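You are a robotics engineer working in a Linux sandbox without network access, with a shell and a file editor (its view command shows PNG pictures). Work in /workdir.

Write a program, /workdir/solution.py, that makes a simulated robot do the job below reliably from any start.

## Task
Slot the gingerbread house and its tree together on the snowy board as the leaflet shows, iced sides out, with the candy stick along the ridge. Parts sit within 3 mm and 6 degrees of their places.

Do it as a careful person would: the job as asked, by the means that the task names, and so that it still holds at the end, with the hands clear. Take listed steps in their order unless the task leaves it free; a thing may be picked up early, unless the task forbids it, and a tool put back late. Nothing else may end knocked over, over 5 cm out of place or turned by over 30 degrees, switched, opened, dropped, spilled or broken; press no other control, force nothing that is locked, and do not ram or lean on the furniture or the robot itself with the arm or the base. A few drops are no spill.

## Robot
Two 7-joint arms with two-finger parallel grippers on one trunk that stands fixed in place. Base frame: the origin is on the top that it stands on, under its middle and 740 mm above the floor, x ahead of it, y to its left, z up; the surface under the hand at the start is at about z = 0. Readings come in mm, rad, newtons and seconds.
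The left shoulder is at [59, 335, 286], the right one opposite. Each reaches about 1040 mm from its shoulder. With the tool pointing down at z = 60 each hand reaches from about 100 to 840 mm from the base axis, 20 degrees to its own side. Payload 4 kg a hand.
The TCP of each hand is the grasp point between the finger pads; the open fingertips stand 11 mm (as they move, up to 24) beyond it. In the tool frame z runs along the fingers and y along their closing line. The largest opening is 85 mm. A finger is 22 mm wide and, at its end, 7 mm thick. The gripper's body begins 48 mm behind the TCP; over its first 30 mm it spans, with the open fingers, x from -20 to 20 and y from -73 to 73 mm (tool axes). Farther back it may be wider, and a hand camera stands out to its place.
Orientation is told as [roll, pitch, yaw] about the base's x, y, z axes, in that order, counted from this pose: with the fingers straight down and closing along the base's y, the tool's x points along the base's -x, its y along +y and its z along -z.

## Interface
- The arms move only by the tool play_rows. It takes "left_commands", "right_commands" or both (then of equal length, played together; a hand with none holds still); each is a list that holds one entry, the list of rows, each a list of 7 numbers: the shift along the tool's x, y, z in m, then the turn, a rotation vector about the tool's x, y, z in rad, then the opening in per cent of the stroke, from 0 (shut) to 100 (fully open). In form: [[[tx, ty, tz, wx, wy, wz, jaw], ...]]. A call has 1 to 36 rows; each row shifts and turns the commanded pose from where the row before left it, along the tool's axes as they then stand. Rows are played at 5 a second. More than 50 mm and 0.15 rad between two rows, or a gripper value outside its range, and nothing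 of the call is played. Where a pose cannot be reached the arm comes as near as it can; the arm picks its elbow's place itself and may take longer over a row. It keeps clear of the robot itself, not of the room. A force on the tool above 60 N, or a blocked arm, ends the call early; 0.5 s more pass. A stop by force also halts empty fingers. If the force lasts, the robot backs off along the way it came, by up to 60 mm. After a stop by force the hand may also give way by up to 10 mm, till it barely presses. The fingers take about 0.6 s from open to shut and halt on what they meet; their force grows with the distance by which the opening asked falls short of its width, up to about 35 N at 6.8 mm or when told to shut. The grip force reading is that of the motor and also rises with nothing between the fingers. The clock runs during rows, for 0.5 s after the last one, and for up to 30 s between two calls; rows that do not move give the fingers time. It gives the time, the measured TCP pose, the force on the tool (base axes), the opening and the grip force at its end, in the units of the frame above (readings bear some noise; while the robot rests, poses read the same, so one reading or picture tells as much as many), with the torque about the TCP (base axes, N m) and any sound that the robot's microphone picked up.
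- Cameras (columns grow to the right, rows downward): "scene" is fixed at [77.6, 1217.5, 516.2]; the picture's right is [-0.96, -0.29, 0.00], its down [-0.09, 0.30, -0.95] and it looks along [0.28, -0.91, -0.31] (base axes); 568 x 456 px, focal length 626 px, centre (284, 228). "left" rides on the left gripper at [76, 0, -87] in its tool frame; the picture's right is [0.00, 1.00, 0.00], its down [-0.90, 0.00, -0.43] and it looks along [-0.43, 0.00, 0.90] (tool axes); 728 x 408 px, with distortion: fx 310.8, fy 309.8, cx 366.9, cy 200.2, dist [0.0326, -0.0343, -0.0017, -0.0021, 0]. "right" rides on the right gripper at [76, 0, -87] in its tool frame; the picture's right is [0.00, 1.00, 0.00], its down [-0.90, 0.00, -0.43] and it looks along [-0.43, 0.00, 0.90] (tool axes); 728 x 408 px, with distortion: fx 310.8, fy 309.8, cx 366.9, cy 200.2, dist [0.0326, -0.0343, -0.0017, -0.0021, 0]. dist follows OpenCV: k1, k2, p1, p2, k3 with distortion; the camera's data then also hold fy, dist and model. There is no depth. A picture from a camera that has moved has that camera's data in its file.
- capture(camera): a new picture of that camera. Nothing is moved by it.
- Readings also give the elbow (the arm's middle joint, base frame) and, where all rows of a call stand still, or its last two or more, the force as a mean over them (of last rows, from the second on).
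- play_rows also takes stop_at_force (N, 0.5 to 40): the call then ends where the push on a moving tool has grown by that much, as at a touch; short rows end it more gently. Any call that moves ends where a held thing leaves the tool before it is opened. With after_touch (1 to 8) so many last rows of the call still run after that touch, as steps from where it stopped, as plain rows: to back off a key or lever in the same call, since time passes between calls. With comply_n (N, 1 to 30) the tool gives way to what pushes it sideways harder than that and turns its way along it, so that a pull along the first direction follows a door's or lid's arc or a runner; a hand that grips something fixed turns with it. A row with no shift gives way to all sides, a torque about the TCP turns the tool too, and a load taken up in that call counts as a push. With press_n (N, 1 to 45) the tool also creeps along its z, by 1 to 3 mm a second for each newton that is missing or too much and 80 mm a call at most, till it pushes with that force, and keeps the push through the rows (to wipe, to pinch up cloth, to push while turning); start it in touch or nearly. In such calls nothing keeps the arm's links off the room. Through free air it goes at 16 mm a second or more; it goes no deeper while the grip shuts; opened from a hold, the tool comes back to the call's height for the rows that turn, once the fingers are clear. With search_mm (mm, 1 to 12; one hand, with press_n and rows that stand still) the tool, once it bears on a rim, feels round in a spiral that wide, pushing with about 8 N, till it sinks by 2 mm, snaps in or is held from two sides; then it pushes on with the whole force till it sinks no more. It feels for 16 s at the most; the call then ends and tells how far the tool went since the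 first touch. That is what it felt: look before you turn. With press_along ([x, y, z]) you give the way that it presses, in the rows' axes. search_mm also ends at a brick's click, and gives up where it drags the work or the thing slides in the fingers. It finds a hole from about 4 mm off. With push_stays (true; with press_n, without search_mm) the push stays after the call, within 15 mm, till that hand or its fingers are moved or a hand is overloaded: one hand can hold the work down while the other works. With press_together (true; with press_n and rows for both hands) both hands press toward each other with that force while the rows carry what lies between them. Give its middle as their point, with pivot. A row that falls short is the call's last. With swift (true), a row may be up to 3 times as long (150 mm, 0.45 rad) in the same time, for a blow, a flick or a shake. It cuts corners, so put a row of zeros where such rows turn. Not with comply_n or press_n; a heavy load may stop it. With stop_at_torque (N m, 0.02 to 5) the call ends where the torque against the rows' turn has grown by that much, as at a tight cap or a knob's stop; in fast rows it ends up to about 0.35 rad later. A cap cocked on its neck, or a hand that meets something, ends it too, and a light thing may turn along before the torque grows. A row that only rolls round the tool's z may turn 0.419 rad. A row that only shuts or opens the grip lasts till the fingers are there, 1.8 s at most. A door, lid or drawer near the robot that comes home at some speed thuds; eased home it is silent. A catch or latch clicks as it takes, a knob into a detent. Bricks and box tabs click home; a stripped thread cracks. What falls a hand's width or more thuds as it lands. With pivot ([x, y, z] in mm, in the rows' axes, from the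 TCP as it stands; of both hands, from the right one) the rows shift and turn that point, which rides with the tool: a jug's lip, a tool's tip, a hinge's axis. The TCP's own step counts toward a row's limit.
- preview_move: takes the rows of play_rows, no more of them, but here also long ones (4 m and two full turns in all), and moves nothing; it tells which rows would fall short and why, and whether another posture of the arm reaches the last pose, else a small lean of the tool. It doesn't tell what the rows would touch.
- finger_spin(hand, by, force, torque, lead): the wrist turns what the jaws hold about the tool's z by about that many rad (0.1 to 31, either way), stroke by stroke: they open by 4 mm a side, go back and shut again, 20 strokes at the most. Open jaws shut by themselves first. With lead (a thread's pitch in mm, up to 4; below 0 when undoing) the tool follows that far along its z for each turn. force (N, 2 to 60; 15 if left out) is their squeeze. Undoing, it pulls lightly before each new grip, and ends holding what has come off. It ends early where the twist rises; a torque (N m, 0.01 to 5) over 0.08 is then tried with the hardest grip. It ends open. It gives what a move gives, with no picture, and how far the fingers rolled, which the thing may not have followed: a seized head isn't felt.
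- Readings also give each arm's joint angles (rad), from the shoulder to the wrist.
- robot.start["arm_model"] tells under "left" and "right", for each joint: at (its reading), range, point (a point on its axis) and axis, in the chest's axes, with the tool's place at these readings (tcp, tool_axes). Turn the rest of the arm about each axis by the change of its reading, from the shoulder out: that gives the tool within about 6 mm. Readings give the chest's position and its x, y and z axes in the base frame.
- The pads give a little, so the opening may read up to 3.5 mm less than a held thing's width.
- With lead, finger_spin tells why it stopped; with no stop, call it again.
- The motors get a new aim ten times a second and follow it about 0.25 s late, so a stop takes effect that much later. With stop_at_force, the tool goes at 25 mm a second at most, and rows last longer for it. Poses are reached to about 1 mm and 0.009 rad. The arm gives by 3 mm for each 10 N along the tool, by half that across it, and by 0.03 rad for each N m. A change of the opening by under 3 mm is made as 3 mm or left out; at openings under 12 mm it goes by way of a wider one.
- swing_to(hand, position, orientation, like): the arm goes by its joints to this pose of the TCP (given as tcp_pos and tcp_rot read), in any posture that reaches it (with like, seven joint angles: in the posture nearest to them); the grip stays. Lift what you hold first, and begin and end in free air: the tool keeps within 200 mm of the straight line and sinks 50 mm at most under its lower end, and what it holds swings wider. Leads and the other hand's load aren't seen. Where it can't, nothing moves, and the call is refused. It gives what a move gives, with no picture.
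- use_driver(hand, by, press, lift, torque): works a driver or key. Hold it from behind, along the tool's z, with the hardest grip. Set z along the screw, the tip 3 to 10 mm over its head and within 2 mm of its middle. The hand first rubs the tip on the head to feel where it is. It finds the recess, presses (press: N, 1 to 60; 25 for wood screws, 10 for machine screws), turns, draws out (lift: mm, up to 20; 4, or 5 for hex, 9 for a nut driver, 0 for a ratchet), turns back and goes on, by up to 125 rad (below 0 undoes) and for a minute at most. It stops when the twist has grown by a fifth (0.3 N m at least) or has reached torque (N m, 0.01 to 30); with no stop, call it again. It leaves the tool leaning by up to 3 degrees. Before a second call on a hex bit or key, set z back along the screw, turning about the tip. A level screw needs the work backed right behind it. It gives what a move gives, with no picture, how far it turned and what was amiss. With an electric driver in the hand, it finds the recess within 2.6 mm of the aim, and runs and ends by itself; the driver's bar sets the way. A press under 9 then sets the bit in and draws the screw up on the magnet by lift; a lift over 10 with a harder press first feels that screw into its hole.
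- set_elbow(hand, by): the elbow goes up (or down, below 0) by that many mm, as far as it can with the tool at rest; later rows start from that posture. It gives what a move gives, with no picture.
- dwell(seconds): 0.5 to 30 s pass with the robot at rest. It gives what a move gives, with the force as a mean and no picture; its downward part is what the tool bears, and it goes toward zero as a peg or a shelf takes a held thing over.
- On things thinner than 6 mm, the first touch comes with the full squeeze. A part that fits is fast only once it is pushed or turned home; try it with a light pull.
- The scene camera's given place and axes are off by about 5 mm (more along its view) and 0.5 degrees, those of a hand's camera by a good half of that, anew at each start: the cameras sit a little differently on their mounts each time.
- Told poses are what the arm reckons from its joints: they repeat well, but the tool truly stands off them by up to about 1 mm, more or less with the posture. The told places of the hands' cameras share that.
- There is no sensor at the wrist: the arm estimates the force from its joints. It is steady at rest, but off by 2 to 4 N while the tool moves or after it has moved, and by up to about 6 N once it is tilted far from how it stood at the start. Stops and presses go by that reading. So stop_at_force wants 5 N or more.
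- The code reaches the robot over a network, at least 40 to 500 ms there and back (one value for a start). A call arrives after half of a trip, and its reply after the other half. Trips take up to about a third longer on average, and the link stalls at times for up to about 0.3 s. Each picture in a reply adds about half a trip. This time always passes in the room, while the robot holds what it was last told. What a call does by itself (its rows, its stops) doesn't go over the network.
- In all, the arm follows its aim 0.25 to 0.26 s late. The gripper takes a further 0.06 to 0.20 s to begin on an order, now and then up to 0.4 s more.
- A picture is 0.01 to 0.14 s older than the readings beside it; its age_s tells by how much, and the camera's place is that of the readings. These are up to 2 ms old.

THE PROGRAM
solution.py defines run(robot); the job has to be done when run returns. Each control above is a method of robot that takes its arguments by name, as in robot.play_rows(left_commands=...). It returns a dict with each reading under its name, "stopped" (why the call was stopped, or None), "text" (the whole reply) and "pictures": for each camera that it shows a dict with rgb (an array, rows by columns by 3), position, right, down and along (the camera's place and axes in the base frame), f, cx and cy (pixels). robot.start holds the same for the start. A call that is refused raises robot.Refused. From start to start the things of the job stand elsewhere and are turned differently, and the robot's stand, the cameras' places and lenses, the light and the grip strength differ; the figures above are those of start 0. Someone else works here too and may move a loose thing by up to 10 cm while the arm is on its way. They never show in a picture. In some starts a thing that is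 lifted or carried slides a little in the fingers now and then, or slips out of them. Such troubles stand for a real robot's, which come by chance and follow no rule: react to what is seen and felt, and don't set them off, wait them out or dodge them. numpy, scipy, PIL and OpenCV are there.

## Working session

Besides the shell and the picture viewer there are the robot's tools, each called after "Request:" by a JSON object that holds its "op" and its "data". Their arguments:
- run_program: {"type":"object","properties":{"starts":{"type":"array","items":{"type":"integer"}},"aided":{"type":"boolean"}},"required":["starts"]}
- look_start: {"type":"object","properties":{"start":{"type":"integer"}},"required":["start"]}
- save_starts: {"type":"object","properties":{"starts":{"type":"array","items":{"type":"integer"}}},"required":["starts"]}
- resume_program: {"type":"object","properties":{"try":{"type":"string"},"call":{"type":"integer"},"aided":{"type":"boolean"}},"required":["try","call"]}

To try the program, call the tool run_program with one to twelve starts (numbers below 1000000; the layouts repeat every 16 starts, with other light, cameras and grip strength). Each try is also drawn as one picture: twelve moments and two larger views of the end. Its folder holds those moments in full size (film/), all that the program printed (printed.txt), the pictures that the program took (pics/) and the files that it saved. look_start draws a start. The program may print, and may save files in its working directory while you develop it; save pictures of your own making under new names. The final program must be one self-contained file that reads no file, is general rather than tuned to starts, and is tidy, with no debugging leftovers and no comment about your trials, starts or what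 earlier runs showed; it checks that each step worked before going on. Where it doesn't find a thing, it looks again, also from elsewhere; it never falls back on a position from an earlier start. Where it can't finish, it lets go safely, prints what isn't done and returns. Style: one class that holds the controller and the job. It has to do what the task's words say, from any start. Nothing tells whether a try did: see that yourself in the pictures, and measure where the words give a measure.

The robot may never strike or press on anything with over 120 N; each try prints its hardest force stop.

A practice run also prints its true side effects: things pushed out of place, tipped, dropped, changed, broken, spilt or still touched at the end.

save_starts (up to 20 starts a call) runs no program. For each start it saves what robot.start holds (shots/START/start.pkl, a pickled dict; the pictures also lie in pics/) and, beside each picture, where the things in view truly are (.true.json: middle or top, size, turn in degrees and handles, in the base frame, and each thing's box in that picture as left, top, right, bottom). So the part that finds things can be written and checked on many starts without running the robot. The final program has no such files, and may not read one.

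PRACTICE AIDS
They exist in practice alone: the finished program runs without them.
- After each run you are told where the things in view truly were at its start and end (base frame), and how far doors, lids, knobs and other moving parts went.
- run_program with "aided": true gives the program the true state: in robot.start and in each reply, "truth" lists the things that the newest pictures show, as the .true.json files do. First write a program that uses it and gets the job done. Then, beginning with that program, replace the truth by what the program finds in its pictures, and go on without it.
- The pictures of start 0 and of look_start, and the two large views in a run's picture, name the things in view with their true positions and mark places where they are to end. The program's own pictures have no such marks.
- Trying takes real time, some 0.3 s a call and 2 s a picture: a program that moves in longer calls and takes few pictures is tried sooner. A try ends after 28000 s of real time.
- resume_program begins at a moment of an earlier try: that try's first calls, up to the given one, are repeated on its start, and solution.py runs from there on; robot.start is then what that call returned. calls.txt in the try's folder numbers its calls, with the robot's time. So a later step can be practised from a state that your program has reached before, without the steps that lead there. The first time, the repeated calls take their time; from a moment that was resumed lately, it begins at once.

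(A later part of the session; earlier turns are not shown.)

```bash
cd /workdir && ls && wc -l src/* dev/* && cat build.sh && cat dev/fake.py && cat dev/fake2.py && cat dev/logged.py
```

```text
__pycache__
build.sh
dev
pics
runs
shots
solution.py
src
start0
    96 src/a_head.py
   145 src/b_shapes.py
   236 src/c_search.py
   207 src/c_vision.py
    68 src/d_arm.py
   357 src/e_class.py
   434 src/f_job.py
    90 dev/aided.py
    36 dev/base.py
    25 dev/data.py
    26 dev/exp1.py
    17 dev/exp2.py
    29 dev/exp3.py
    33 dev/exp4.py
    37 dev/exp5.py
    66 dev/fake.py
    29 dev/fake2.py
    32 dev/geo.py
    27 dev/kin.py
    59 dev/logged.py
    22 dev/score.py
    38 dev/show.py
    26 dev/viz.py
  2135 total
#!/bin/sh
cd /workdir
cat src/a_head.py src/b_shapes.py src/c_vision.py src/c_search.py src/d_arm.py src/e_class.py src/f_job.py "$@" > solution.py
python3 -m py_compile solution.py
# kinematic stand-in for the robot: checks plans offline (truth only)
import sys,pickle,json,numpy as np
sys.path.insert(0,'/workdir/dev')
from data import *
import os
S=load('a_head','b_shapes','c_vision','c_search','d_arm','e_class',*[f[:-3] for f in sorted(os.listdir('/workdir/src')) if f[0]>'e' and f.endswith('.py')])
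class Fake:
    Refused=ValueError
    def __init__(s,n):
        s.start,s.truth=shots(n); s.now=dict(s.start); s.arms={h:S.make_arm(s.start,h) for h in S.HANDS}
        s.q={h:np.array(s.start[h+'_joint angles']) for h in S.HANDS}; s.cmd={h:S.forward(s.arms[h],s.q[h][None])[0][0] for h in S.HANDS}
        s.worst={}; s.tag=''; s.b=None
        t=([t for t in s.truth if 'leaflet' in t['name']]+[dict(centre=[250,-210,0],yaw=136,size=[420,193,265])])[0]; s.leaf=S.shift(*t['centre'][:2])@S.turn(S.Z*t['yaw']*S.DEG); w,d,h=t['size']
        bd=[t for t in s.truth if 'snowy' in t['name']][0]; g=np.sign(S.apply(S.inverse(s.leaf),np.array(bd['centre']))[1])
        o=[(g*d/2,0),(-g*d/2,h),(-g*d/2,0)]; o=o if g>0 else o[::-1]
        s.lshape=[S.prism(o,w,S.turn(S.Z*np.pi/2)@S.UPRIGHT,spacing=200)]
    def low(s,key,v,info=''):
        if v<s.worst.get(key,(1e9,))[0]: s.worst[key]=(round(float(v),2),s.tag,info)
    def rep(s):
        s.now=dict(s.now); s.now['text']=''
        for h in S.HANDS:
            T=S.forward(s.arms[h],s.q[h][None])[0][0]
            s.now[h+'_tcp_pos']=T[:3,3].round(1).tolist(); s.now[h+'_tcp_rot']=S.Rotation.from_matrix((T@S.DOWN)[:3,:3]).as_euler('xyz').tolist(); s.now[h+'_joint angles']=s.q[h].tolist()
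        return s.now
    def play_rows(s,**kw):
        for h in S.HANDS:
            if h+'_commands' in kw:
                rows=kw[h+'_commands'][0]; assert len(rows)<=36
                for r in rows:
                    assert S.norm(np.array(r[:3]))<=0.05 and S.norm(np.array(r[3:6]))<=0.15,r
                    s.cmd[h]=s.cmd[h]@S.offset(np.array(r[:6])*np.repeat([1000,1],3))
                    q,m,p=S.follow(s.arms[h],s.q[h][None],s.cmd[h][None],5); s.q[h]=q[0]
                    mm=np.minimum(q[0]-s.arms[h].limits[:,0],s.arms[h].limits[:,1]-q[0])
                    s.low('joint',mm.min(),f'{h[0]}{mm.argmin()+1}'); s.low('miss',-m[0])
                    B=S.hand_balls(r[6]*.85); c=S.apply(s.cmd[h],B[:,:3]); rad=B[:,3]
                    links=np.array([p[0,3]*(1-k)+p[0,5]*k for k in np.linspace(0,1,6)]); c=np.vstack([c,links]); rad=np.r_[rad,[50]*6]
                    if s.b.held and h==s.b.busy: e=S.apply(s.cmd[h]@s.b.held.in_hand,S.HULLS[s.b.held.kind]); c=np.vstack([c,e]); rad=np.r_[rad,np.zeros(len(e))]
                    s.low('leaf',(S.distance_to(s.lshape,s.leaf,c)-rad).min())
                s.now[h+'_opening']=rows[-1][6]*.85+.7; s.now[h+'_grip_force']=3*(rows[-1][6]<26)
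        s.now['t']+=len(rows)*.2+.7; return s.rep()
    def swing_to(s,hand,position,orientation,like):
        s.cmd[hand]=S.shift(*position)@S.turn(S.Rotation.from_euler('xyz',orientation).as_rotvec())@S.DOWN
        s.q[hand]=S.follow(s.arms[hand],np.array([like]),s.cmd[hand][None],9)[0][0]; return s.rep()
    def dwell(s,seconds): s.now['t']+=seconds+.2; return s.rep()
def sees(views,thing,*a,**k): thing.support=1; thing.shown=99; return True
S.right_way_round=lambda *a:True; S.measure=sees; S.fit=sees
class B(S.HouseBuilder):
    busy=None; plans=None
    def look(s,*hands): s.wait(); s.robot.now['t']+=.3; return [None]
    def follow_board(s,*a,**k): return True
    def take_stock(s,views,thorough=False):
        if s.board is None:
            T=true_things(S,s.robot.truth)
            for t in T: t.place=None; t.facing_known=True; t.spread=S.AS_IT_CAME
            s.board=[t for t in T if t.kind=='board'][0]; s.parts=[t for t in T if t.kind!='board']
        return len(views)>=s.stations
    def next_plan(s):
        p=super().next_plan()
        if p: s.busy=p.hand; s.plans.append(f"{p.hand[0]}{p.cost:.0f}/{np.degrees(np.hypot(*S.tool_coordinates(p.grip.pose)[3:5])):.0f}"); s.robot.tag=p.part.kind
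        return p
if __name__=='__main__':
    import io,contextlib
    for n in map(int,sys.argv[2:]):
        f=Fake(n); b=f.b=B(f); b.plans=[]; b.stations=int(sys.argv[1]); o=io.StringIO()
        with contextlib.redirect_stdout(o): b.build()
        print(n,'t',round(f.now['t']),f.worst,' '.join(b.plans),o.getvalue().strip()[:60].replace('The house and its tree are built.',''))
# relay rehearsal: one plate lies flat at random
import sys; sys.path.insert(0,'/workdir/dev')
from fake import *
import io,contextlib
rng=np.random.default_rng(int(sys.argv[1]))
class C(B):
    def take_stock(s,views,thorough=False):
        first=s.board is None; r=super().take_stock(views)
        if first:
            p=[p for p in s.parts if p.kind==s.kind][rng.integers(1+(s.kind in('wall','gable')))]
            xy=p.pose[:2,3]+(s.board.pose-p.pose)[:2,3]*rng.uniform(.2,.5)
            p.pose=S.shift(*xy,17.5)@S.turn(S.Z*rng.uniform(0,6.3))@S.turn(S.X*rng.choice([-1,1])*np.pi/2)@S.shift(*-S.MIDDLE[p.kind]); p.spread=S.ANY_WAY
            s.parts=[q for q in s.parts if q is p or q.kind==s.kind or q.kind==S.COMES_AFTER.get(s.kind)]
        return r
    def holds(s,h): return True
    def squeeze(s,h,g): s.jaw[h]=g.width/.85; s.busy=h; return True
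    def relay(s,plan):
        s.robot.tag='relay'; s.gap=1e9; r=super().relay(plan); s.plans.append(f'-> {r and r.hand[0]}{r and round(r.cost)} gap {s.gap:.0f}'); return r
    def play(s,steps,**k):
        r=super().play(steps,**k)
        a,b=[S.hand_balls(s.jaw[h]*.85) for h in S.HANDS]; A,Bb=S.apply(s.aim['left'],a[:,:3]),S.apply(s.aim['right'],b[:,:3])
        s.gap=min(getattr(s,'gap',1e9),(S.norm(A[:,None]-Bb)-a[:,3:]-b[:,3]).min()); return r
    def review(s,*a): return True
    def survey(s):
        if s.board is None: super().survey()
for n in range(int(sys.argv[2])):
    f=Fake(n%16); b=f.b=C(f); b.plans=[]; b.stations=2; b.kind=S.PLATES[n%4]
    with contextlib.redirect_stdout(io.StringIO()): b.build()
    print(n,b.kind,{k:v[:2]+v[2:] for k,v in f.worst.items() if k!='miss' or v[0]<0},' '.join(b.plans),b.open_places(b.kind))


# ---- development only: logs pictures, and compares with the truth when there is one
import pickle, time, sys, traceback
NAMES={'snowy cake board':'board','gingerbread side wall':'wall','gingerbread gable':'gable','gingerbread roof':'roof','short biscuit tree':'short tree','tall biscuit tree':'tall tree','candy stick':'candy'}
LOG=[]; OUT=[]
def note(*a): OUT.append(' '.join(map(str,a)))
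def r1(v): return np.round(v,1).tolist()
class Spy:
    def __init__(s,robot): s.r=robot; s.start=robot.start; s.Refused=robot.Refused; s.truth=[]; s.n=0; s.pics={}
    def __getattr__(s,name):
        def call(**kw):
            r=getattr(s.r,name)(**kw); s.n+=name!='preview_move'
            if name=='capture': s.pics[kw['camera']]=(r['pictures'][kw['camera']],r.get('truth',[]),s.n)
            else:
                extra=[l for l in r['text'].split('\n') if ':' not in l or any(w in l for w in ('sound','short','reach','thud'))]
                if r['stopped'] or extra: note('   !',s.n,r['t'],r['stopped'],str(extra)[:300])
            return r
        return call
class Logged(HouseBuilder):
    def look(self,*hands):
        views=super().look(*hands); tag=sys._getframe(1).f_code.co_name
        if tag=='look_at_load': tag=sys._getframe(3).f_code.co_name
        for v in views:
            p,truth,n=self.robot.pics[v.hand]; q=dict(p); q['rgb']=cv2.imencode('.png',p['rgb'])[1]
            LOG.append(dict(tag=tag,call=n,hand=v.hand,pic=q,truth=truth,tool=v.tool,opening=self.now[v.hand+'_opening'],t=self.now['t'],mount=self.mounts[v.hand].copy(),
                            held=self.held and dict(vars(self.held)),things=[dict(vars(t)) for t in self.things()]))
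        self.truth=[t for v in views for t in self.robot.pics[v.hand][1]]
        return views
    def err(self,part):
        T=[t for t in self.truth if NAMES.get(t['name'])==part.kind]
        s=f"{part.kind} s{getattr(part,'support',0):.2f}"
        if not T: return s
        m=middle_of(part)+4*Z*(part.kind=='board'); t=min(T,key=lambda t:norm(m-t['centre']))
        return s+f" err{r1(part.pose[:3,:3].T@(m-t['centre']))} tilt{t['tilt']}"
    def off(self,part,place):
        return r1(min((difference(self.nominal(part.kind,place)@w@shift(*MIDDLE[part.kind]),part.pose@shift(*MIDDLE[part.kind]))*[1,1,1,57,57,57] for w in EITHER_WAY[part.kind]),key=norm))
def traced(name,after):
    def method(self,*a,**k):
        r=getattr(HouseBuilder,name)(self,*a,**k)
        try: note(self.robot.n,round(self.now['t'],1),name,r if isinstance(r,(bool,np.bool_)) else '',after(self,r,*a))
        except Exception as e: note(name,'log error',repr(e))
        return r
    if hasattr(HouseBuilder,name): setattr(Logged,name,method)
traced('take_stock',lambda s,r,*a:'; '.join(s.err(p)+'F'*(getattr(p,'spread',0) is ANY_WAY) for p in s.things() if getattr(p,'place',None) is None)+f' missing {s.missing()}')
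traced('calibrate',lambda s,r,h:f"{h} {r1(s.mounts[h][:3,3])} {s.err(s.board)}" if sum(' calibrate True '+h in l for l in OUT)==0 else '')
traced('next_plan',lambda s,r:r and f"{r.part.kind} {r.hand} place {r.place} cost {r.cost:.0f} grip {r1(tool_coordinates(r.grip.pose)*[1,1,1,57,57,57])}")
traced('close_in',lambda s,r,h,p,*a:s.err(p))
traced('squeeze',lambda s,r,h,*a:f"{s.now[h+'_opening']} {s.now[h+'_grip_force']}N")
traced('look_at_load',lambda s,r,h:f"{s.err(s.held)} moved{r1(difference(s.held.as_taken,s.held.in_hand)*[1,1,1,57,57,57])} o{s.now[h+'_opening']}")
traced('bring',lambda s,r,p,*a:s.err(s.board))
traced('slot_in',lambda s,r,p,*a:f"off{s.off(p.part,p.place)} f{s.now[p.hand+'_ft_force']}")
traced('check',lambda s,r,h,p:s.err(p)+f" place {p.place} off{min((s.off(p,i) for i in range(len(PLACES[p.kind]))),key=norm)}")
def run(robot):
    b=Logged(Spy(robot))
    try: b.build()
    except Exception: print(traceback.format_exc()[-900:])
    finally:
        pickle.dump(LOG,open('log.pkl','wb')); open('trace.txt','w').write('\n'.join(OUT)+'\n')
```

```bash
cd /workdir && cat src/a_head.py src/b_shapes.py src/d_arm.py
```

```text
"""Builds the slot-together gingerbread house and its tree on the snowy board.

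Lengths are in mm and angles in rad; a pose is a 4 x 4 matrix.  Parts are found by fitting their
outlines to the pictures of the hand cameras, and are slotted in under a guard on the force.
"""
from types import SimpleNamespace as Record

import cv2
import numpy as np
from scipy.spatial.transform import Rotation

HANDS = ("left", "right")
OTHER = {"left": "right", "right": "left"}
X, Y, Z = np.eye(3)
DOWN = np.diag([-1.0, 1.0, -1.0, 1.0])       # the tool's axes with the fingers straight down
DEG = np.pi / 180


# ---------------------------------------------------------------------------------- poses

def shift(x=0.0, y=0.0, z=0.0):
    pose = np.eye(4)
    pose[:3, 3] = x, y, z
    return pose


def turn(rotation_vector):
    pose = np.eye(4)
    pose[:3, :3] = cv2.Rodrigues(np.asarray(rotation_vector, float))[0]
    return pose


def inverse(pose):
    return np.linalg.inv(pose)


def apply(pose, points):
    return points @ pose[:3, :3].T + pose[:3, 3]


def rotation_vector(pose):
    return Rotation.from_matrix(pose[..., :3, :3]).as_rotvec()


def offset(six):
    """The pose with this shift (three numbers) and rotation vector (three more)."""
    return shift(*six[:3]) @ turn(six[3:])


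def difference(a, b):
    """The six numbers that lead from pose a to pose b, in the axes of a."""
    step = inverse(a) @ b
    return np.r_[step[:3, 3], rotation_vector(step)]


def norm(vectors):
    return np.linalg.norm(vectors, axis=-1)


def unit(vectors):
    return vectors / np.maximum(norm(vectors), 1e-9)[..., None]


def altered(record, **changes):
    return Record(**{**vars(record), **changes})


def wrap(angle):
    return (angle + np.pi) % (2 * np.pi) - np.pi


def at_height(pose, z):
    return shift(z=z - pose[2, 3]) @ pose


def on_table(pose):
    return shift(*pose[:2, 3]) @ turn(Z * np.arctan2(pose[1, 0], pose[0, 0]))


def tool_coordinates(pose):
    """A tool pose as position, lean (a level rotation vector) and heading."""
    axis = np.cross(-Z, pose[:3, 2])
    lean = unit(axis) * np.arctan2(norm(axis), -pose[2, 2])
    upright = turn(-lean) @ pose @ DOWN
    return np.r_[pose[:3, 3], lean[:2], np.arctan2(upright[1, 0], upright[0, 0])]


def tool_poses(coordinates):
    """The poses of many such coordinates."""
    rows = coordinates.reshape(-1, 6)
    turns = (Rotation.from_rotvec(np.c_[rows[:, 3:5], np.zeros(len(rows))])
             * Rotation.from_rotvec(rows[:, 5:] * Z))
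    poses = np.tile(np.eye(4), (len(rows), 1, 1))
    poses[:, :3, :3] = turns.as_matrix() @ DOWN[:3, :3]
    poses[:, :3, 3] = rows[:, :3]
    return poses.reshape(coordinates.shape[:-1] + (4, 4))


# ---------------------------------------------------------------------------------- shapes
# A shape is a list of prisms.  An upright plate has x along it and z up from the middle of its
# foot; its iced face looks along -y.  A roof has z out of its iced face and y along the ridge.

THICK = 7.0
SLOT = 4.3                                   # half a slot's width
PITCH = 40 * DEG                             # of the roof
PEAK = 108.5                                 # of a gable, over its foot
PEG = 47.0                                   # from the peak to a peg's middle, along the slope
STRIPE = 18.0                                # from one red stripe of the candy stick to the next
SPIRAL = 107                                 # the length of the stick that is striped
SNOW = 14.0                                  # the top of the snowy board
TRAY = 8.0                                   # the top of the boards that the parts come on
UPRIGHT = turn(X * np.pi / 2)
ALONG_X = turn(Y * np.pi / 2)


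def prism(outline, thickness, frame, colour=None, role="body", spacing=3.0):
    """An outline (counter-clockwise) drawn out to both sides of the x-y plane of a frame.

    Its role is "body", or "mark" for icing and holes, which show on a body of the given colour.
    Points along its edges are kept with the normals of the two faces that meet there.
    """
    corners = np.array(outline, float)
    sides = np.roll(corners, -1, 0) - corners
    along = np.c_[unit(sides), np.zeros(len(sides))]
    out = np.cross(along, Z)
    edges = []
    for i, length in enumerate(norm(sides)):
        start, count = np.r_[corners[i], 0], max(1, round(length / spacing))
        for cap in (1, -1) if thickness else (1,):
            for part in (np.arange(count) + 0.5) / count:
                point = start + along[i] * length * part + Z * cap * thickness / 2
                edges.append((point, along[i], Z * cap, out[i]))
        if thickness and np.cross(along[i - 1], along[i])[2] > 0.01:
            count = max(2, round(thickness / spacing))
            for part in (np.arange(count) + 0.5) / count - 0.5:
                edges.append((start + Z * thickness * part, Z, out[i - 1], out[i]))
    edges = np.array(edges) @ frame[:3, :3].T
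    edges[:, 0] += frame[:3, 3]
    hull = apply(frame, np.vstack([np.c_[corners, np.full(len(corners), cap * thickness / 2)]
                                   for cap in (1, -1)]))
    return Record(corners=corners, sides=sides, half=thickness / 2, frame=frame, colour=colour,
                  role=role, edges=edges, hull=hull)


def box(x, y):
    return [(x, -y), (x, y), (-x, y), (-x, -y)]


def disc(radius, corners=12):
    angles = np.arange(corners) * 2 * np.pi / corners
    return radius * np.c_[np.cos(angles), np.sin(angles)]


def rounded_box(x, y, radius):
    return [(sx * (x - radius) + radius * np.cos(a), sy * (y - radius) + radius * np.sin(a))
            for k, (sx, sy) in enumerate([(1, 1), (-1, 1), (-1, -1), (1, -1)])
            for a in (k + np.linspace(0, 1, 7)) * np.pi / 2]


def mirrored(right_half):
    return right_half + [(-x, z) for x, z in right_half[::-1] if x]


def slot(x, mouth, end):
    """A slot with a bevelled mouth, as an outline passes it from left to right."""
    neck = mouth + np.sign(end - mouth) * 5
    return [(x - SLOT - 2.5, mouth), (x - SLOT, neck), (x - SLOT, end),
            (x + SLOT, end), (x + SLOT, neck), (x + SLOT + 2.5, mouth)]


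def on_slope(down, out):
    """The point of a gable so far down its slope and so far out from it."""
    return (down * np.cos(PITCH) + out * np.sin(PITCH),
            PEAK - down * np.sin(PITCH) + out * np.cos(PITCH))


def make_shapes():
    peg = [on_slope(PEG + down, out)
           for down, out in [(8, 0), (8, 7), (5, 12.2), (-5, 12.2), (-8, 7), (-8, 0)]]
    boughs = [(30, 0), (30, 9), (19.4, 26), (24.6, 26), (13.6, 47), (17.5, 47)]
    plates = {
        "wall": ("brown", [(58, 0), (58, 60)] + slot(40, 60, 30)[::-1]),
        "gable": ("brown", slot(45, 0, 30.5) + [(63, 0), (63, 56)] + peg + [(0, PEAK)]),
        "short tree": ("green", boughs + [(10.2, 64)] + slot(0, 64, 32)[:2:-1]),
        "tall tree": ("green", slot(0, 0, 32.5)[3:] + boughs + [(0.8, 86)]),
    }
    shapes = {kind: [prism(mirrored(half), THICK, UPRIGHT, colour, spacing=2.5)]
              for kind, (colour, half) in plates.items()}
    shapes["roof"] = [prism(box(46, 62), THICK, shift(z=THICK / 2), "brown"),
                      prism(disc(11, 24), 13, shift(z=13.5))]
    shapes["roof"] += [prism(disc(3.5, 8), 0, shift(x, y, THICK + 0.7), "brown", "mark")
                       for x in (-28, 28) for y in (-48, -24, 0, 24, 48)]
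    shapes["candy"] = [prism(disc(5, 16), 110, ALONG_X, "red")]
    shapes["board"] = [prism(box(130, 90), 12, shift(z=6), "red", spacing=6),
                       prism(rounded_box(122.4, 82.2, 20), 0, shift(z=SNOW), "red", "mark", 6)]
    return shapes


def make_places():
    """Where the leaflet puts the parts, in the frame of the snowy board and in its order."""
    house, tree = shift(-35, 0, SNOW), shift(88, -40, SNOW)
    both = [house, house @ turn(Z * np.pi)]
    x, z = on_slope(PEG, 0)
    return {
        "wall": [side @ shift(45) @ turn(Z * np.pi / 2) for side in both],
        "gable": [side @ shift(y=-40) for side in both],
        "roof": [side @ shift(x, 0, z) @ turn(Y * PITCH) for side in both],
        "candy": [house @ shift(z=PEAK + 4.6) @ turn(Z * np.pi / 2)],
        "short tree": [tree @ turn(Z * np.pi / 2)],
        "tall tree": [tree],
    }


SHAPES = make_shapes()
PLACES = make_places()
PLATES = ("wall", "gable", "short tree", "tall tree")
COLOURS = {kind: shape[0].colour for kind, shape in SHAPES.items()}
HULLS = {kind: np.vstack([p.hull for p in shape]) for kind, shape in SHAPES.items()}
EITHER_WAY = {kind: [np.eye(4)] + [turn(Z * np.pi)] * (kind not in ("wall", "gable", "board"))
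              for kind in SHAPES}


def outline_distance(solid, flat):
    """How far points of a prism's own plane lie outside its outline; below 0 inside."""
    rel = flat[:, None] - solid.corners
    part = np.clip((rel * solid.sides).sum(-1) / (solid.sides ** 2).sum(-1), 0, 1)
    distance = norm(rel - part[..., None] * solid.sides).min(1)
    height = rel[..., 1] / np.where(solid.sides[:, 1] == 0, 1e-9, solid.sides[:, 1])
    crossings = (height >= 0) & (height < 1) & (rel[..., 0] < height * solid.sides[:, 0])
    return np.where(crossings.sum(1) % 2, -distance, distance)


def distance_to(shape, pose, points):
    """How far points lie from the bodies of a shape; below 0 inside."""
    nearest = np.full(len(points), np.inf)
    for solid in shape:
        if solid.role == "body":
            local = apply(inverse(pose @ solid.frame), points)
            apart = np.c_[outline_distance(solid, local[:, :2]), abs(local[:, 2]) - solid.half]
            nearest = np.minimum(nearest, norm(np.maximum(apart, 0)) + np.minimum(apart.max(1), 0))
    return nearest


# ---------------------------------------------------------------------------------- arm and hand

TIP = 24.0                                   # the fingertips of a nearly shut hand, beyond the TCP
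WRIST = 310.0                                # from the TCP back to the wrist
REACH = 715.0                                # from the shoulder to the wrist, at the most
ROW_SHIFT, ROW_TURN = 48.0, 0.145            # the longest row
OVER_ALL = 345.0                             # a TCP this high clears the leaflet


def fingertip(opening):
    return min(TIP, np.sqrt(57.0 ** 2 - (opening / 2 - 5) ** 2) - 32)


def hand_balls(opening):
    """Balls (x, y, z, radius in the tool's frame) that fill the hand and its camera."""
    inner, tip = opening / 2, fingertip(opening)
    finger = [(x, inner + 3.5, tip - 3.5, 3.5) for x in (-6, 6)]
    finger += [(x, inner + 5, tip - back, 5) for x in (-6, 6) for back in (11, 20, 30)]
    finger += [(x, inner + y, tip - back, r) for x in (-7, 7) for y, back, r in [(12, 46, 12), (22, 54, 12)]]
    finger += [(x, 12 + inner / 2, -45, 11) for x in (-8, 8)]
    finger += [(2, 32 + 0.75 * inner, -44, 12), (2, 40 + inner / 2, -56, 14), (0, 42 + inner / 3, -75, 20)]
    body = [(0, 0, -70, 26), (0, 0, -100, 42), (0, 0, -140, 44), (0, 0, -190, 48), (0, 0, -250, 50),
            (82, 0, -101, 23), (55, 0, -118, 14), (-48, 0, -104, 22), (52, 0, -155, 28)]
    return np.array(finger + [(x, -y, z, r) for x, y, z, r in finger] + body, float)


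def make_arm(start, hand):
    model, axes = start["arm_model"][hand], np.array(start["chest axes"])
    points = np.array(model["point"]) @ axes + start["chest position"]
    tool = shift(*(np.array(model["tcp"]) @ axes + start["chest position"]))
    tool[:3, :3] = (np.array(model["tool_axes"]) @ axes).T
    spin = unit(np.array(model["axis"]) @ axes)
    return Record(at=np.array(model["at"]), limits=np.array(model["range"]), points=points, spin=spin,
                  cross=np.cross(np.eye(3), spin[:, None]), tool=tool, shoulder=points[1])


def forward(arm, joints):
    """For many sets of joint angles: tool poses, a point of each joint's axis, and the axes."""
    turned, moved = np.tile(np.eye(3), (len(joints), 1, 1)), np.zeros((len(joints), 3))
    points, axes = [], []
    for i, angle in enumerate((joints - arm.at).T[..., None, None]):
        points.append(turned @ arm.points[i] + moved)
        axes.append(turned @ arm.spin[i])
        turned = turned @ (np.eye(3) + np.sin(angle) * arm.cross[i]
                           + (1 - np.cos(angle)) * (arm.cross[i] @ arm.cross[i]))
        moved = points[-1] - turned @ arm.points[i]
    poses = np.tile(np.eye(4), (len(joints), 1, 1))
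    poses[:, :3, :3], poses[:, :3, 3] = turned, moved
    return poses @ arm.tool, np.stack(points, 1), np.stack(axes, 1)


def follow(arm, joints, goals, rounds=2):
    """Brings many arms toward their goals by the least joint motion, as the controller does."""
    for _ in range(rounds):
        poses, points, axes = forward(arm, joints)
        miss = np.c_[(goals - poses)[:, :3, 3] / 300,
                     np.cross(poses[:, :3, :3], goals[:, :3, :3], axis=1).sum(2) / 2]
        slope = np.concatenate([np.cross(axes, poses[:, None, :3, 3] - points) / 300, axes], 2)
        square = slope.transpose(0, 2, 1) @ slope + 2e-3 * np.eye(6)
        joints = joints + (slope @ np.linalg.solve(square, miss[..., None]))[..., 0]
    return joints, norm(miss), points


def segment_distance(points, start, end):
    part = np.clip((points - start) @ (end - start) / ((end - start) @ (end - start)), 0, 1)
    return norm(points - start - part[..., None] * (end - start))
```

```bash
cd /workdir && cat src/e_class.py
```

```text
# ---------------------------------------------------------------------------------- the job

PARKED = {"left": (330, 560, OVER_ALL), "right": (330, -560, OVER_ALL)}
STATIONS = [(300, 0, 15), (520, 0, 5), (500, 100, 20), (330, 150, 15), (330, -150, 15), (500, -150, 10)]
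GRIP_HEIGHT = {"wall": 52, "gable": 94, "short tree": 56, "tall tree": 90.5}     # of the TCP
OPENING = {"roof": 46.0, "candy": 28.0, **dict.fromkeys(PLATES, 30.0)}
WIDTH = {"roof": 21.4, "candy": 9.0, **dict.fromkeys(PLATES, THICK)}     # in the fingers
PINCHES = {"wall": (60.0, 74.0, 0, (22, 0, 30)), "gable": (81.4, 83.6, np.pi / 2, (0, 0, 19.5)),
           **dict.fromkeys(("short tree", "tall tree"), (60.0, 74.0, np.pi / 2, (0, 0, 7)))}
MEETING = shift(430, 0, 260)                 # where one hand passes a plate to the other
SQUEEZES = [(0.8, 2.0), (0.9, 2.0), (0.95, 1.6), (1.0, 1.2), (1.3, 1.2), (2.0, 1.2)]    # mm, and N that will do
CONTACTS = {"wall": (8,), "gable": (60, 30), "short tree": (8,), "tall tree": (64, 32),
            "roof": (12,), "candy": (4,)}    # how far short of home a part may first catch
COMES_AFTER = {"gable": "wall", "roof": "gable", "candy": "roof", "tall tree": "short tree"}
SHUFFLES = {"roof": (Y, range(12, 6, -1)),   # to and fro at these heights, a part finds its pegs or stops
            **dict.fromkeys(("wall", "short tree", "tall tree"), (X, range(4, 0, -1)))}
IN_HAND = {"roof": [2, 1, 4, 0.03, 0.08, 0.02], "candy": [0.5, 0.5, 2, 0.01, 0.02, 0.02],
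           **dict.fromkeys(PLATES, [0.8, 0.5, 3, 0.01, 0.015, 0.01])}
IN_PLACE = {"candy": [1, 0.1, 0.1, 1e-3, 1e-3, 1e-3],
            **dict.fromkeys(PLATES + ("roof",), [1.5, 1.5, 0.7, 0.03, 0.03, 0.02])}
NEAR_PLACE = [3, 3, 2, 0.05, 0.03, 0.03]
SEATS = {"wall": (58, 0, 0), "gable": (45, 0, 30), "short tree": (30, 0, 0), "tall tree": (30, 0, 0),
         "roof": (0, 40, 0), "candy": (40, 0, 0)}        # a part rests here and just opposite
LEEWAY = {"roof": (5, 4, 3.5), "candy": (2.7, 6, 6), **dict.fromkeys(PLATES, (4, 4, 2.5))}   # of these, as seen


def make_grip(kind, pose, cost):
    """A way to hold a part: the tool's pose in the part's frame, and a cost for being awkward."""
    return Record(pose=pose, cost=cost, width=WIDTH[kind], opening=OPENING[kind], slide=0)


def standard_grips(kind):
    if kind == "roof":
        return [knob_grip(heading, lean * DEG) for heading in np.arange(12) * np.pi / 6 for lean in (0, -18, 18, -28, 28)]
    grips = []
    for heading in (0, np.pi):
        for lean in (0, -20 * DEG, 20 * DEG):
            if kind == "candy":
                holds = [(5 * abs(lean), TIP - under, cost) for under, cost in [(5.5, 0), (3, 20), (1, 60)]]
            else:
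                holds = [(GRIP_HEIGHT[kind] - 12 + 10 * abs(lean), 12, 0)]
            for point, depth, cost in holds:
                pose = shift(z=point) @ turn(Z * heading) @ DOWN @ turn(Y * lean) @ shift(z=-depth)
                grips.append(make_grip(kind, pose, cost + abs(lean) * 40))
    return grips


def edge_grips(plate):
    """Holds on two edges of a plate that lies flat; the fingers slide into a gable's slots."""
    width, opening, heading, (x, _, z) = PINCHES[plate.kind]
    face = turn(Z * np.pi * (plate.pose[2, 1] > 0))
    return [Record(pose=face @ shift(along, 0, z) @ UPRIGHT @ turn(Z * (heading + way)) @ DOWN @ shift(z=2.5 - fingertip(width)),
                   cost=0, width=width, opening=opening, slide=36 * (plate.kind == "gable"))
            for along in {x, -x} for way in (0, np.pi)]


def knob_grip(heading, lean):
    """A hold on a roof's knob with as much of it on the pads as can be, so that the roof hangs firm."""
    corner = apply(DOWN @ turn(Y * lean), np.array([-11 * np.sign(lean), 0, TIP]))
    grip = shift(3 * np.sign(lean) - corner[0], 0, THICK + 1.3 - corner[2]) @ DOWN @ turn(Y * lean)
    return make_grip("roof", turn(Z * heading) @ grip, 20 * abs(lean) + (1 + 10 * abs(lean)) * abs(np.cos(heading)))


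def steered(part):
    """The pose in the hand by which a part is led home: a sagging roof gets its slope from the gables."""
    if part.kind != "roof":
        return part.in_hand
    knob, sag = shift(*apply(part.in_hand, 14 * Z)), rotation_vector(part.in_hand @ inverse(part.as_taken))[1]
    return knob @ turn(-Y * sag) @ inverse(knob) @ part.in_hand


class HouseBuilder:
    def __init__(self, robot):
        self.robot = robot
        self.now = robot.start
        self.arms = {hand: make_arm(robot.start, hand) for hand in HANDS}
        self.aim = {hand: self.tool(hand) for hand in HANDS}
        self.jaw = dict.fromkeys(HANDS, 100.0)
        self.told_mounts = {hand: inverse(self.tool(hand)) @ camera_pose(robot.start["pictures"][hand])
                            for hand in HANDS}
        self.mounts = dict(self.told_mounts)
        self.calibrated = set()
        self.parked = set()
        self.board = None
        self.parts = []
        self.held = None
        self.stands = {}
        self.upset = set()
        self.failures = dict.fromkeys(PLACES, 0)

    # ------------------------------------------------------------------------------ moving

    def tool(self, hand):
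        rolled = turn(Rotation.from_euler("xyz", self.now[hand + "_tcp_rot"]).as_rotvec())
        return shift(*self.now[hand + "_tcp_pos"]) @ rolled @ DOWN

    def joints(self, hand):
        return np.array(self.now[hand + "_joint angles"])

    def rows(self, hand, steps):
        """Rows from the hand's aim through steps of (pose, opening or None, longest shift)."""
        rows = []
        for goal, opening, stride in steps:
            if opening is not None:
                self.jaw[hand] = min(100.0, opening / 0.85)
            start, whole = self.aim[hand], difference(self.aim[hand], goal)
            count = int(np.ceil(max(norm(whole[:3]) / stride, norm(whole[3:]) / ROW_TURN, 0.5)))
            for k in range(1, count + 1):
                pose = start @ offset(whole * k / count)
                row = difference(self.aim[hand], pose) * np.repeat([0.001, 1], 3)
                rows.append((np.round(row, 7).tolist() + [self.jaw[hand]], pose))
                self.aim[hand] = pose
        return rows

    def play(self, steps, **options):
        """Plays the steps of one or both hands, and tells whether they ran to their end."""
        rows = {hand: self.rows(hand, steps[hand]) for hand in steps}
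        length = max(map(len, rows.values()))
        for hand, own in rows.items():
            own += [([0.0] * 6 + [self.jaw[hand]], self.aim[hand])] * (length - len(own))
        for first in range(0, length, 36):
            commands = {hand + "_commands": [[row for row, _ in own[first:first + 36]]]
                        for hand, own in rows.items()}
            self.now = self.robot.play_rows(**commands, **options)
            if self.now["stopped"]:
                for hand in rows:
                    self.aim[hand] = self.tool(hand)
                return False
        arrived = True
        for hand in rows:
            miss = difference(self.aim[hand], self.tool(hand))
            near = norm(miss[:3]) < 4 and norm(miss[3:]) < 0.03
            if not (options and near):
                self.aim[hand] = self.aim[hand] @ offset(miss * (0.25 if near else 1))
            arrived &= near
        return arrived

    def ceiling(self, hand, poses):
        """The greatest height at which the arm still reaches each of these tool poses."""
        shoulder = self.arms[hand].shoulder
        wrist = poses[..., :3, 3] - WRIST * poses[..., :3, 2] - shoulder
        return poses[..., 2, 3] - wrist[..., 2] + np.sqrt(np.maximum(REACH ** 2 - norm(wrist[..., :2]) ** 2, 0))

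    def within_reach(self, hand, pose):
        """The pose, drawn in toward the shoulder if the arm would not reach it."""
        inward = unit((self.arms[hand].shoulder - pose[:3, 3]) * [1, 1, 0])
        poses = np.array([shift(*inward * step) @ pose for step in range(0, 400, 10)])
        return poses[np.argmax(self.ceiling(hand, poses) > pose[2, 3] + 5)]

    def strain(self, hand, joints, points, poses):
        """A cost for each posture: for joints near their ends, a low arm and the robot in the way."""
        arm = self.arms[hand]
        margin = np.minimum(joints - arm.limits[:, 0], arm.limits[:, 1] - joints)
        cost = (np.maximum(1 - margin / 0.3, 0) ** 2 * [10, 10, 10, 25, 10, 20, 6]).sum(1)
        cost += 8 * np.maximum(1 - abs(joints[:, 5]) / 0.3, 0)
        links = np.stack([points[:, 2], points[:, 3], (points[:, 3] + points[:, 5]) / 2], 1)
        cost += np.maximum(345 - points[:, 2, 2], 0) + np.maximum(345 - points[:, 3, 2], 0)
        balls = np.array([(0, 0, -10, 30), (82, 0, -101, 26), (0, 0, -90, 60), (0, 0, -170, 60), (0, 0, -290, 52)])
        centres = np.concatenate([balls[:, :3] @ poses[:, :3, :3].transpose(0, 2, 1)
                                  + poses[:, None, :3, 3], links], 1)
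        radii = np.r_[balls[:, 3], 48, 48, 48]
        other = OTHER[hand]
        foot = self.arms[other].shoulder * [1, 1, 0]
        rods = [(0 * Z, 100 * Z, 50), (100 * Z, np.array([-190, 0, 850]), 20),
                (foot, foot + 700 * Z, 55), (np.array(PARKED[other]), np.array(PARKED[other]) + WRIST * Z, 90)]
        gap = np.min([segment_distance(centres, a, b) - radii - r for a, b, r in rods], (0, 2))
        own = segment_distance(centres[:, :5], arm.shoulder * [1, 1, 0], arm.shoulder) - radii[:5] - 52
        return cost + (np.maximum(35 - np.minimum(gap, own.min(1)), 0) / 5) ** 2

    def rehearse(self, hand, paths, counts):
        """Costs (about seconds) of many paths of tool coordinates, so many steps to each leg."""
        joints = np.tile(self.joints(hand), (len(paths), 1))
        cost = np.zeros(len(paths))
        for leg, count in enumerate(counts):
            start, span = paths[:, leg], paths[:, leg + 1] - paths[:, leg]
            cost += np.maximum(norm(span[:, :3]) / ROW_SHIFT, norm(span[:, 3:]) / ROW_TURN) / 5
            worst = np.zeros(len(paths))
            for k in range(1, count + 1):
                goals = tool_poses(start + span * k / count)
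                joints, miss, points = follow(self.arms[hand], joints, goals, 4 if k == count else 2)
                worst = np.maximum(worst, self.strain(hand, joints, points, goals))
            cost += worst + 5000 * np.maximum(miss - 0.005, 0)
        return cost

    @staticmethod
    def windings(start, goal):
        """The goal's coordinates, for turning there from the start one way round or the other."""
        angles = wrap(goal[5] - start[5]) + np.array([0, -2 * np.pi, 2 * np.pi])
        return [np.r_[goal[:5], start[5] + angle] for angle in angles if abs(angle) < 7]

    def easiest(self, hand, tours):
        """Of several tours through as many tool poses, the one that is easiest on the arm."""
        paths, owners = [], []
        for tour in tours:
            own = [[tool_coordinates(self.aim[hand])]]
            for pose in tour:
                own = [path + [end] for path in own for end in self.windings(path[-1], tool_coordinates(pose))]
            paths += own
            owners += [tour] * len(own)
        return owners[np.argmin(self.rehearse(hand, np.array(paths), [6] * len(tours[0])))]

    def things(self):
        return [thing for thing in [self.board] + self.parts if thing and thing is not self.held]

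    def clear_heights(self, hand, poses):
        """For each tool pose, the height at which the hand and its load pass over what is there."""
        balls = hand_balls(self.jaw[hand] * 0.85)
        if self.held:
            rim = apply(self.held.in_hand, SHAPES[self.held.kind][0].edges[::4, 0])
            balls = np.vstack([balls, np.c_[rim, np.zeros(len(rim))]])
        reach = balls[:, :3] @ poses[:, :3, :3].transpose(0, 2, 1)
        spots = reach[..., :2] + poses[:, None, :2, 3]
        ground = np.full(spots.shape[:2], 24.0)
        for thing in self.things():
            hull = apply(thing.pose, HULLS[thing.kind])
            middle, size, angle = cv2.minAreaRect(hull[:, :2].astype(np.float32))
            local = abs((spots - middle) @ turn(Z * angle * DEG)[:2, :2]) - np.array(size) / 2
            over = norm(np.maximum(local, 0)) < balls[:, 3] + 22
            ground[over] = np.maximum(ground[over], hull[:, 2].max())
        return (ground + balls[:, 3] - reach[..., 2]).max(1) + 14

    def route(self, hand, goal, height=0.0):
        """Steps that take the hand to a pose, over all that stands between."""
        first = tool_coordinates(self.aim[hand])
        ends = self.windings(first, tool_coordinates(goal))
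        last = ends[np.argmin(self.rehearse(hand, np.array([[first, end] for end in ends]), [10]))]
        span = last - first
        count = int(max(norm(span[:2]) / ROW_SHIFT, norm(span[3:]) / ROW_TURN)) + 1
        fine = tool_poses(first + span * np.linspace(0, 1, 3 * count + 1)[:, None])
        need = np.maximum(self.clear_heights(hand, fine), np.minimum(height, self.ceiling(hand, fine)))
        need = np.maximum(need, np.minimum(fine[:, 2, 3], self.ceiling(hand, fine)))
        need = np.minimum(np.maximum.accumulate(need), np.maximum.accumulate(need[::-1])[::-1])
        need = np.maximum(need, np.maximum(np.r_[need[1:], 0], np.r_[0, need[:-1]]) - 8)
        poses = [at_height(pose, z) for pose, z in zip(fine[::3], need[::3])]
        if need[0] < first[2] + 10:
            poses = poses[1:]
        if need[-1] < last[2] + 10:
            poses = poses[:-1]
        return [(pose, None, ROW_SHIFT + 1.5) for pose in poses + [goal]]

    def travel(self, hand, goal, opening=None):
        """Moves through free air; tells whether the hand got there."""
        steps = self.route(hand, goal, OVER_ALL * (hand in self.parked))
        self.parked.discard(hand)
        steps[0] = (steps[0][0], opening, steps[0][2])
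        if self.play({hand: steps}):
            return True
        return not self.now["stopped"] and self.play({hand: [(goal, None, ROW_SHIFT)]})

    def parking(self, hand):
        """The steps to the hand's place of rest, where it keeps its heading relative to the arm."""
        shoulder, here = self.arms[hand].shoulder, tool_coordinates(self.aim[hand])
        bearings = [np.arctan2(*(np.array(spot[:2]) - shoulder[:2])[::-1]) for spot in (here, PARKED[hand])]
        heading = here[5] + wrap(bearings[1] - bearings[0])
        return self.route(hand, tool_poses(np.r_[PARKED[hand], 0, 0, heading]), height=OVER_ALL)

    def make_way_for(self, hand):
        other = OTHER[hand]
        if other not in self.parked:
            self.play({other: self.parking(other)})
            self.parked.add(other)

    def unwind(self, hand, goal):
        """Swings an arm that would reach a pose badly, high up, into an easy posture over it."""
        arm, here = self.arms[hand], tool_coordinates(self.aim[hand])
        direct = np.array([[here, self.windings(here, tool_coordinates(goal))[0]]])
        joints = self.joints(hand)
        if self.rehearse(hand, direct, [10])[0] < 14 and (joints[1] > 0 or abs(joints[0]) < 1.5):
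            return
        top = min(OVER_ALL + 60, self.ceiling(hand, self.aim[hand]))
        self.play({hand: [(at_height(self.aim[hand], max(top, here[2])), None, ROW_SHIFT)]})
        goal = at_height(goal, OVER_ALL + 60)
        seeds = np.array([(base, 0.3, 0, 1.6, 0, 1.3, roll) for base in (-2, -1, 0, 1, 2) for roll in (-2, 0, 2)])
        goals = np.tile(goal, (len(seeds), 1, 1))
        joints, miss, points = follow(arm, seeds, goals, 30)
        cost = self.strain(hand, joints, points, goals) + 5000 * miss + 10 * abs(joints[:, 2])
        try:
            self.now = self.robot.swing_to(
                hand=hand, position=goal[:3, 3].tolist(),
                orientation=Rotation.from_matrix((goal @ DOWN)[:3, :3]).as_euler("xyz").tolist(),
                like=np.clip(joints[np.argmin(cost)], *arm.limits.T).tolist())
        except self.robot.Refused:
            return
        self.aim[hand] = self.tool(hand)

    # ------------------------------------------------------------------------------ planning

    def hand_gap(self, pose, opening, part):
        """The least distance of the hand, at this pose, from the table and all things but one."""
        balls = hand_balls(opening)
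        centres = apply(pose, balls[:, :3])
        gaps = [distance_to(SHAPES[thing.kind][:2], thing.pose, centres) for thing in self.things()
                if thing is not part and norm(thing.pose[:3, 3] - pose[:3, 3]) < 300]
        return (np.min(gaps + [centres[:, 2]], 0) - balls[:, 3]).min()

    def nominal(self, kind, place):
        return self.board.pose @ PLACES[kind][place]

    def open_places(self, kind):
        taken = [part.place for part in self.parts if part.kind == kind]
        return [index for index in range(len(PLACES[kind])) if index not in taken]

    def plans(self, hand, part, grips, targets):
        """For each target that it can be done for, the easiest way for a hand to take a part there."""
        here, plans, paths = tool_coordinates(self.aim[hand]), [], []
        for grip in grips:
            for target in targets:
                pick, put = part.pose @ grip.pose, target.pose @ grip.pose
                if all(self.ceiling(hand, pose) > pose[2, 3] for pose in (pick, put)):
                    cost = grip.cost + 6 * (hand in self.parked) + 5 * (part.kind == "roof" and put[2, 0] < 0)
                    for there in self.windings(here, tool_coordinates(pick)):
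                        for home in self.windings(there, tool_coordinates(put)):
                            up = [np.r_[spot[:2], spot[2] + 100, spot[3:]] for spot in (there, home)]
                            paths.append([here, up[0], there, up[0], up[1], home])
                            plans.append(altered(target, hand=hand, part=part, grip=grip, ends=(pick, put), cost=cost))
        for plan, cost in zip(plans, self.rehearse(hand, np.array(paths), [6, 1, 1, 6, 1]) if plans else []):
            plan.cost += cost
        best = {}
        for plan in sorted(plans, key=lambda plan: plan.cost):
            if plan.place not in best and plan.cost < 400 and min(
                    self.hand_gap(pose, plan.grip.opening, part) for pose in plan.ends) > -1.5:
                best[plan.place] = plan
        return list(best.values())

    def targets(self, kind):
        return [Record(place=place, way=way, pose=self.nominal(kind, place) @ way)
                for place in self.open_places(kind) for way in EITHER_WAY[kind]]

    def direct_plan(self, parts):
        """The easiest way to take one of these parts to a place, minding the part after it."""
        plans = [plan for hand in HANDS for part in parts
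                 for plan in self.plans(hand, part, standard_grips(part.kind), self.targets(part.kind))]

        def with_next(plan):
            rest = [other.cost for other in plans if other.part is not plan.part and other.place != plan.place]
            return plan.cost + 0.95 * min(rest, default=500)

        return min(plans, key=with_next, default=None)

    def relay_plan(self, parts):
        """The easiest way to take one of these plates by its edges and hold it out to the other hand."""
        plans = []
        for hand, side in zip(HANDS, (0, np.pi)):
            for part in parts:
                if part.kind in PLATES and abs(part.pose[2, 1]) > 0.5:
                    face = turn(Z * np.pi * (part.pose[2, 1] < 0))
                    pose = MEETING @ turn(Z * side) @ turn(X * np.pi / 4) @ face @ shift(*-MIDDLE[part.kind])
                    plans += self.plans(hand, part, edge_grips(part), [Record(place=None, pose=pose)])
        return min(plans, key=lambda plan: plan.cost, default=None)

    def choose(self, kind):
        """A plan for a loose part of this kind; one that has fallen goes first, as it may be in the way."""
        fallen = [part for part in self.loose(kind) if part.spread is not AS_IT_CAME]
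        return self.direct_plan(fallen) or self.relay_plan(fallen) or self.direct_plan(self.loose(kind))
```

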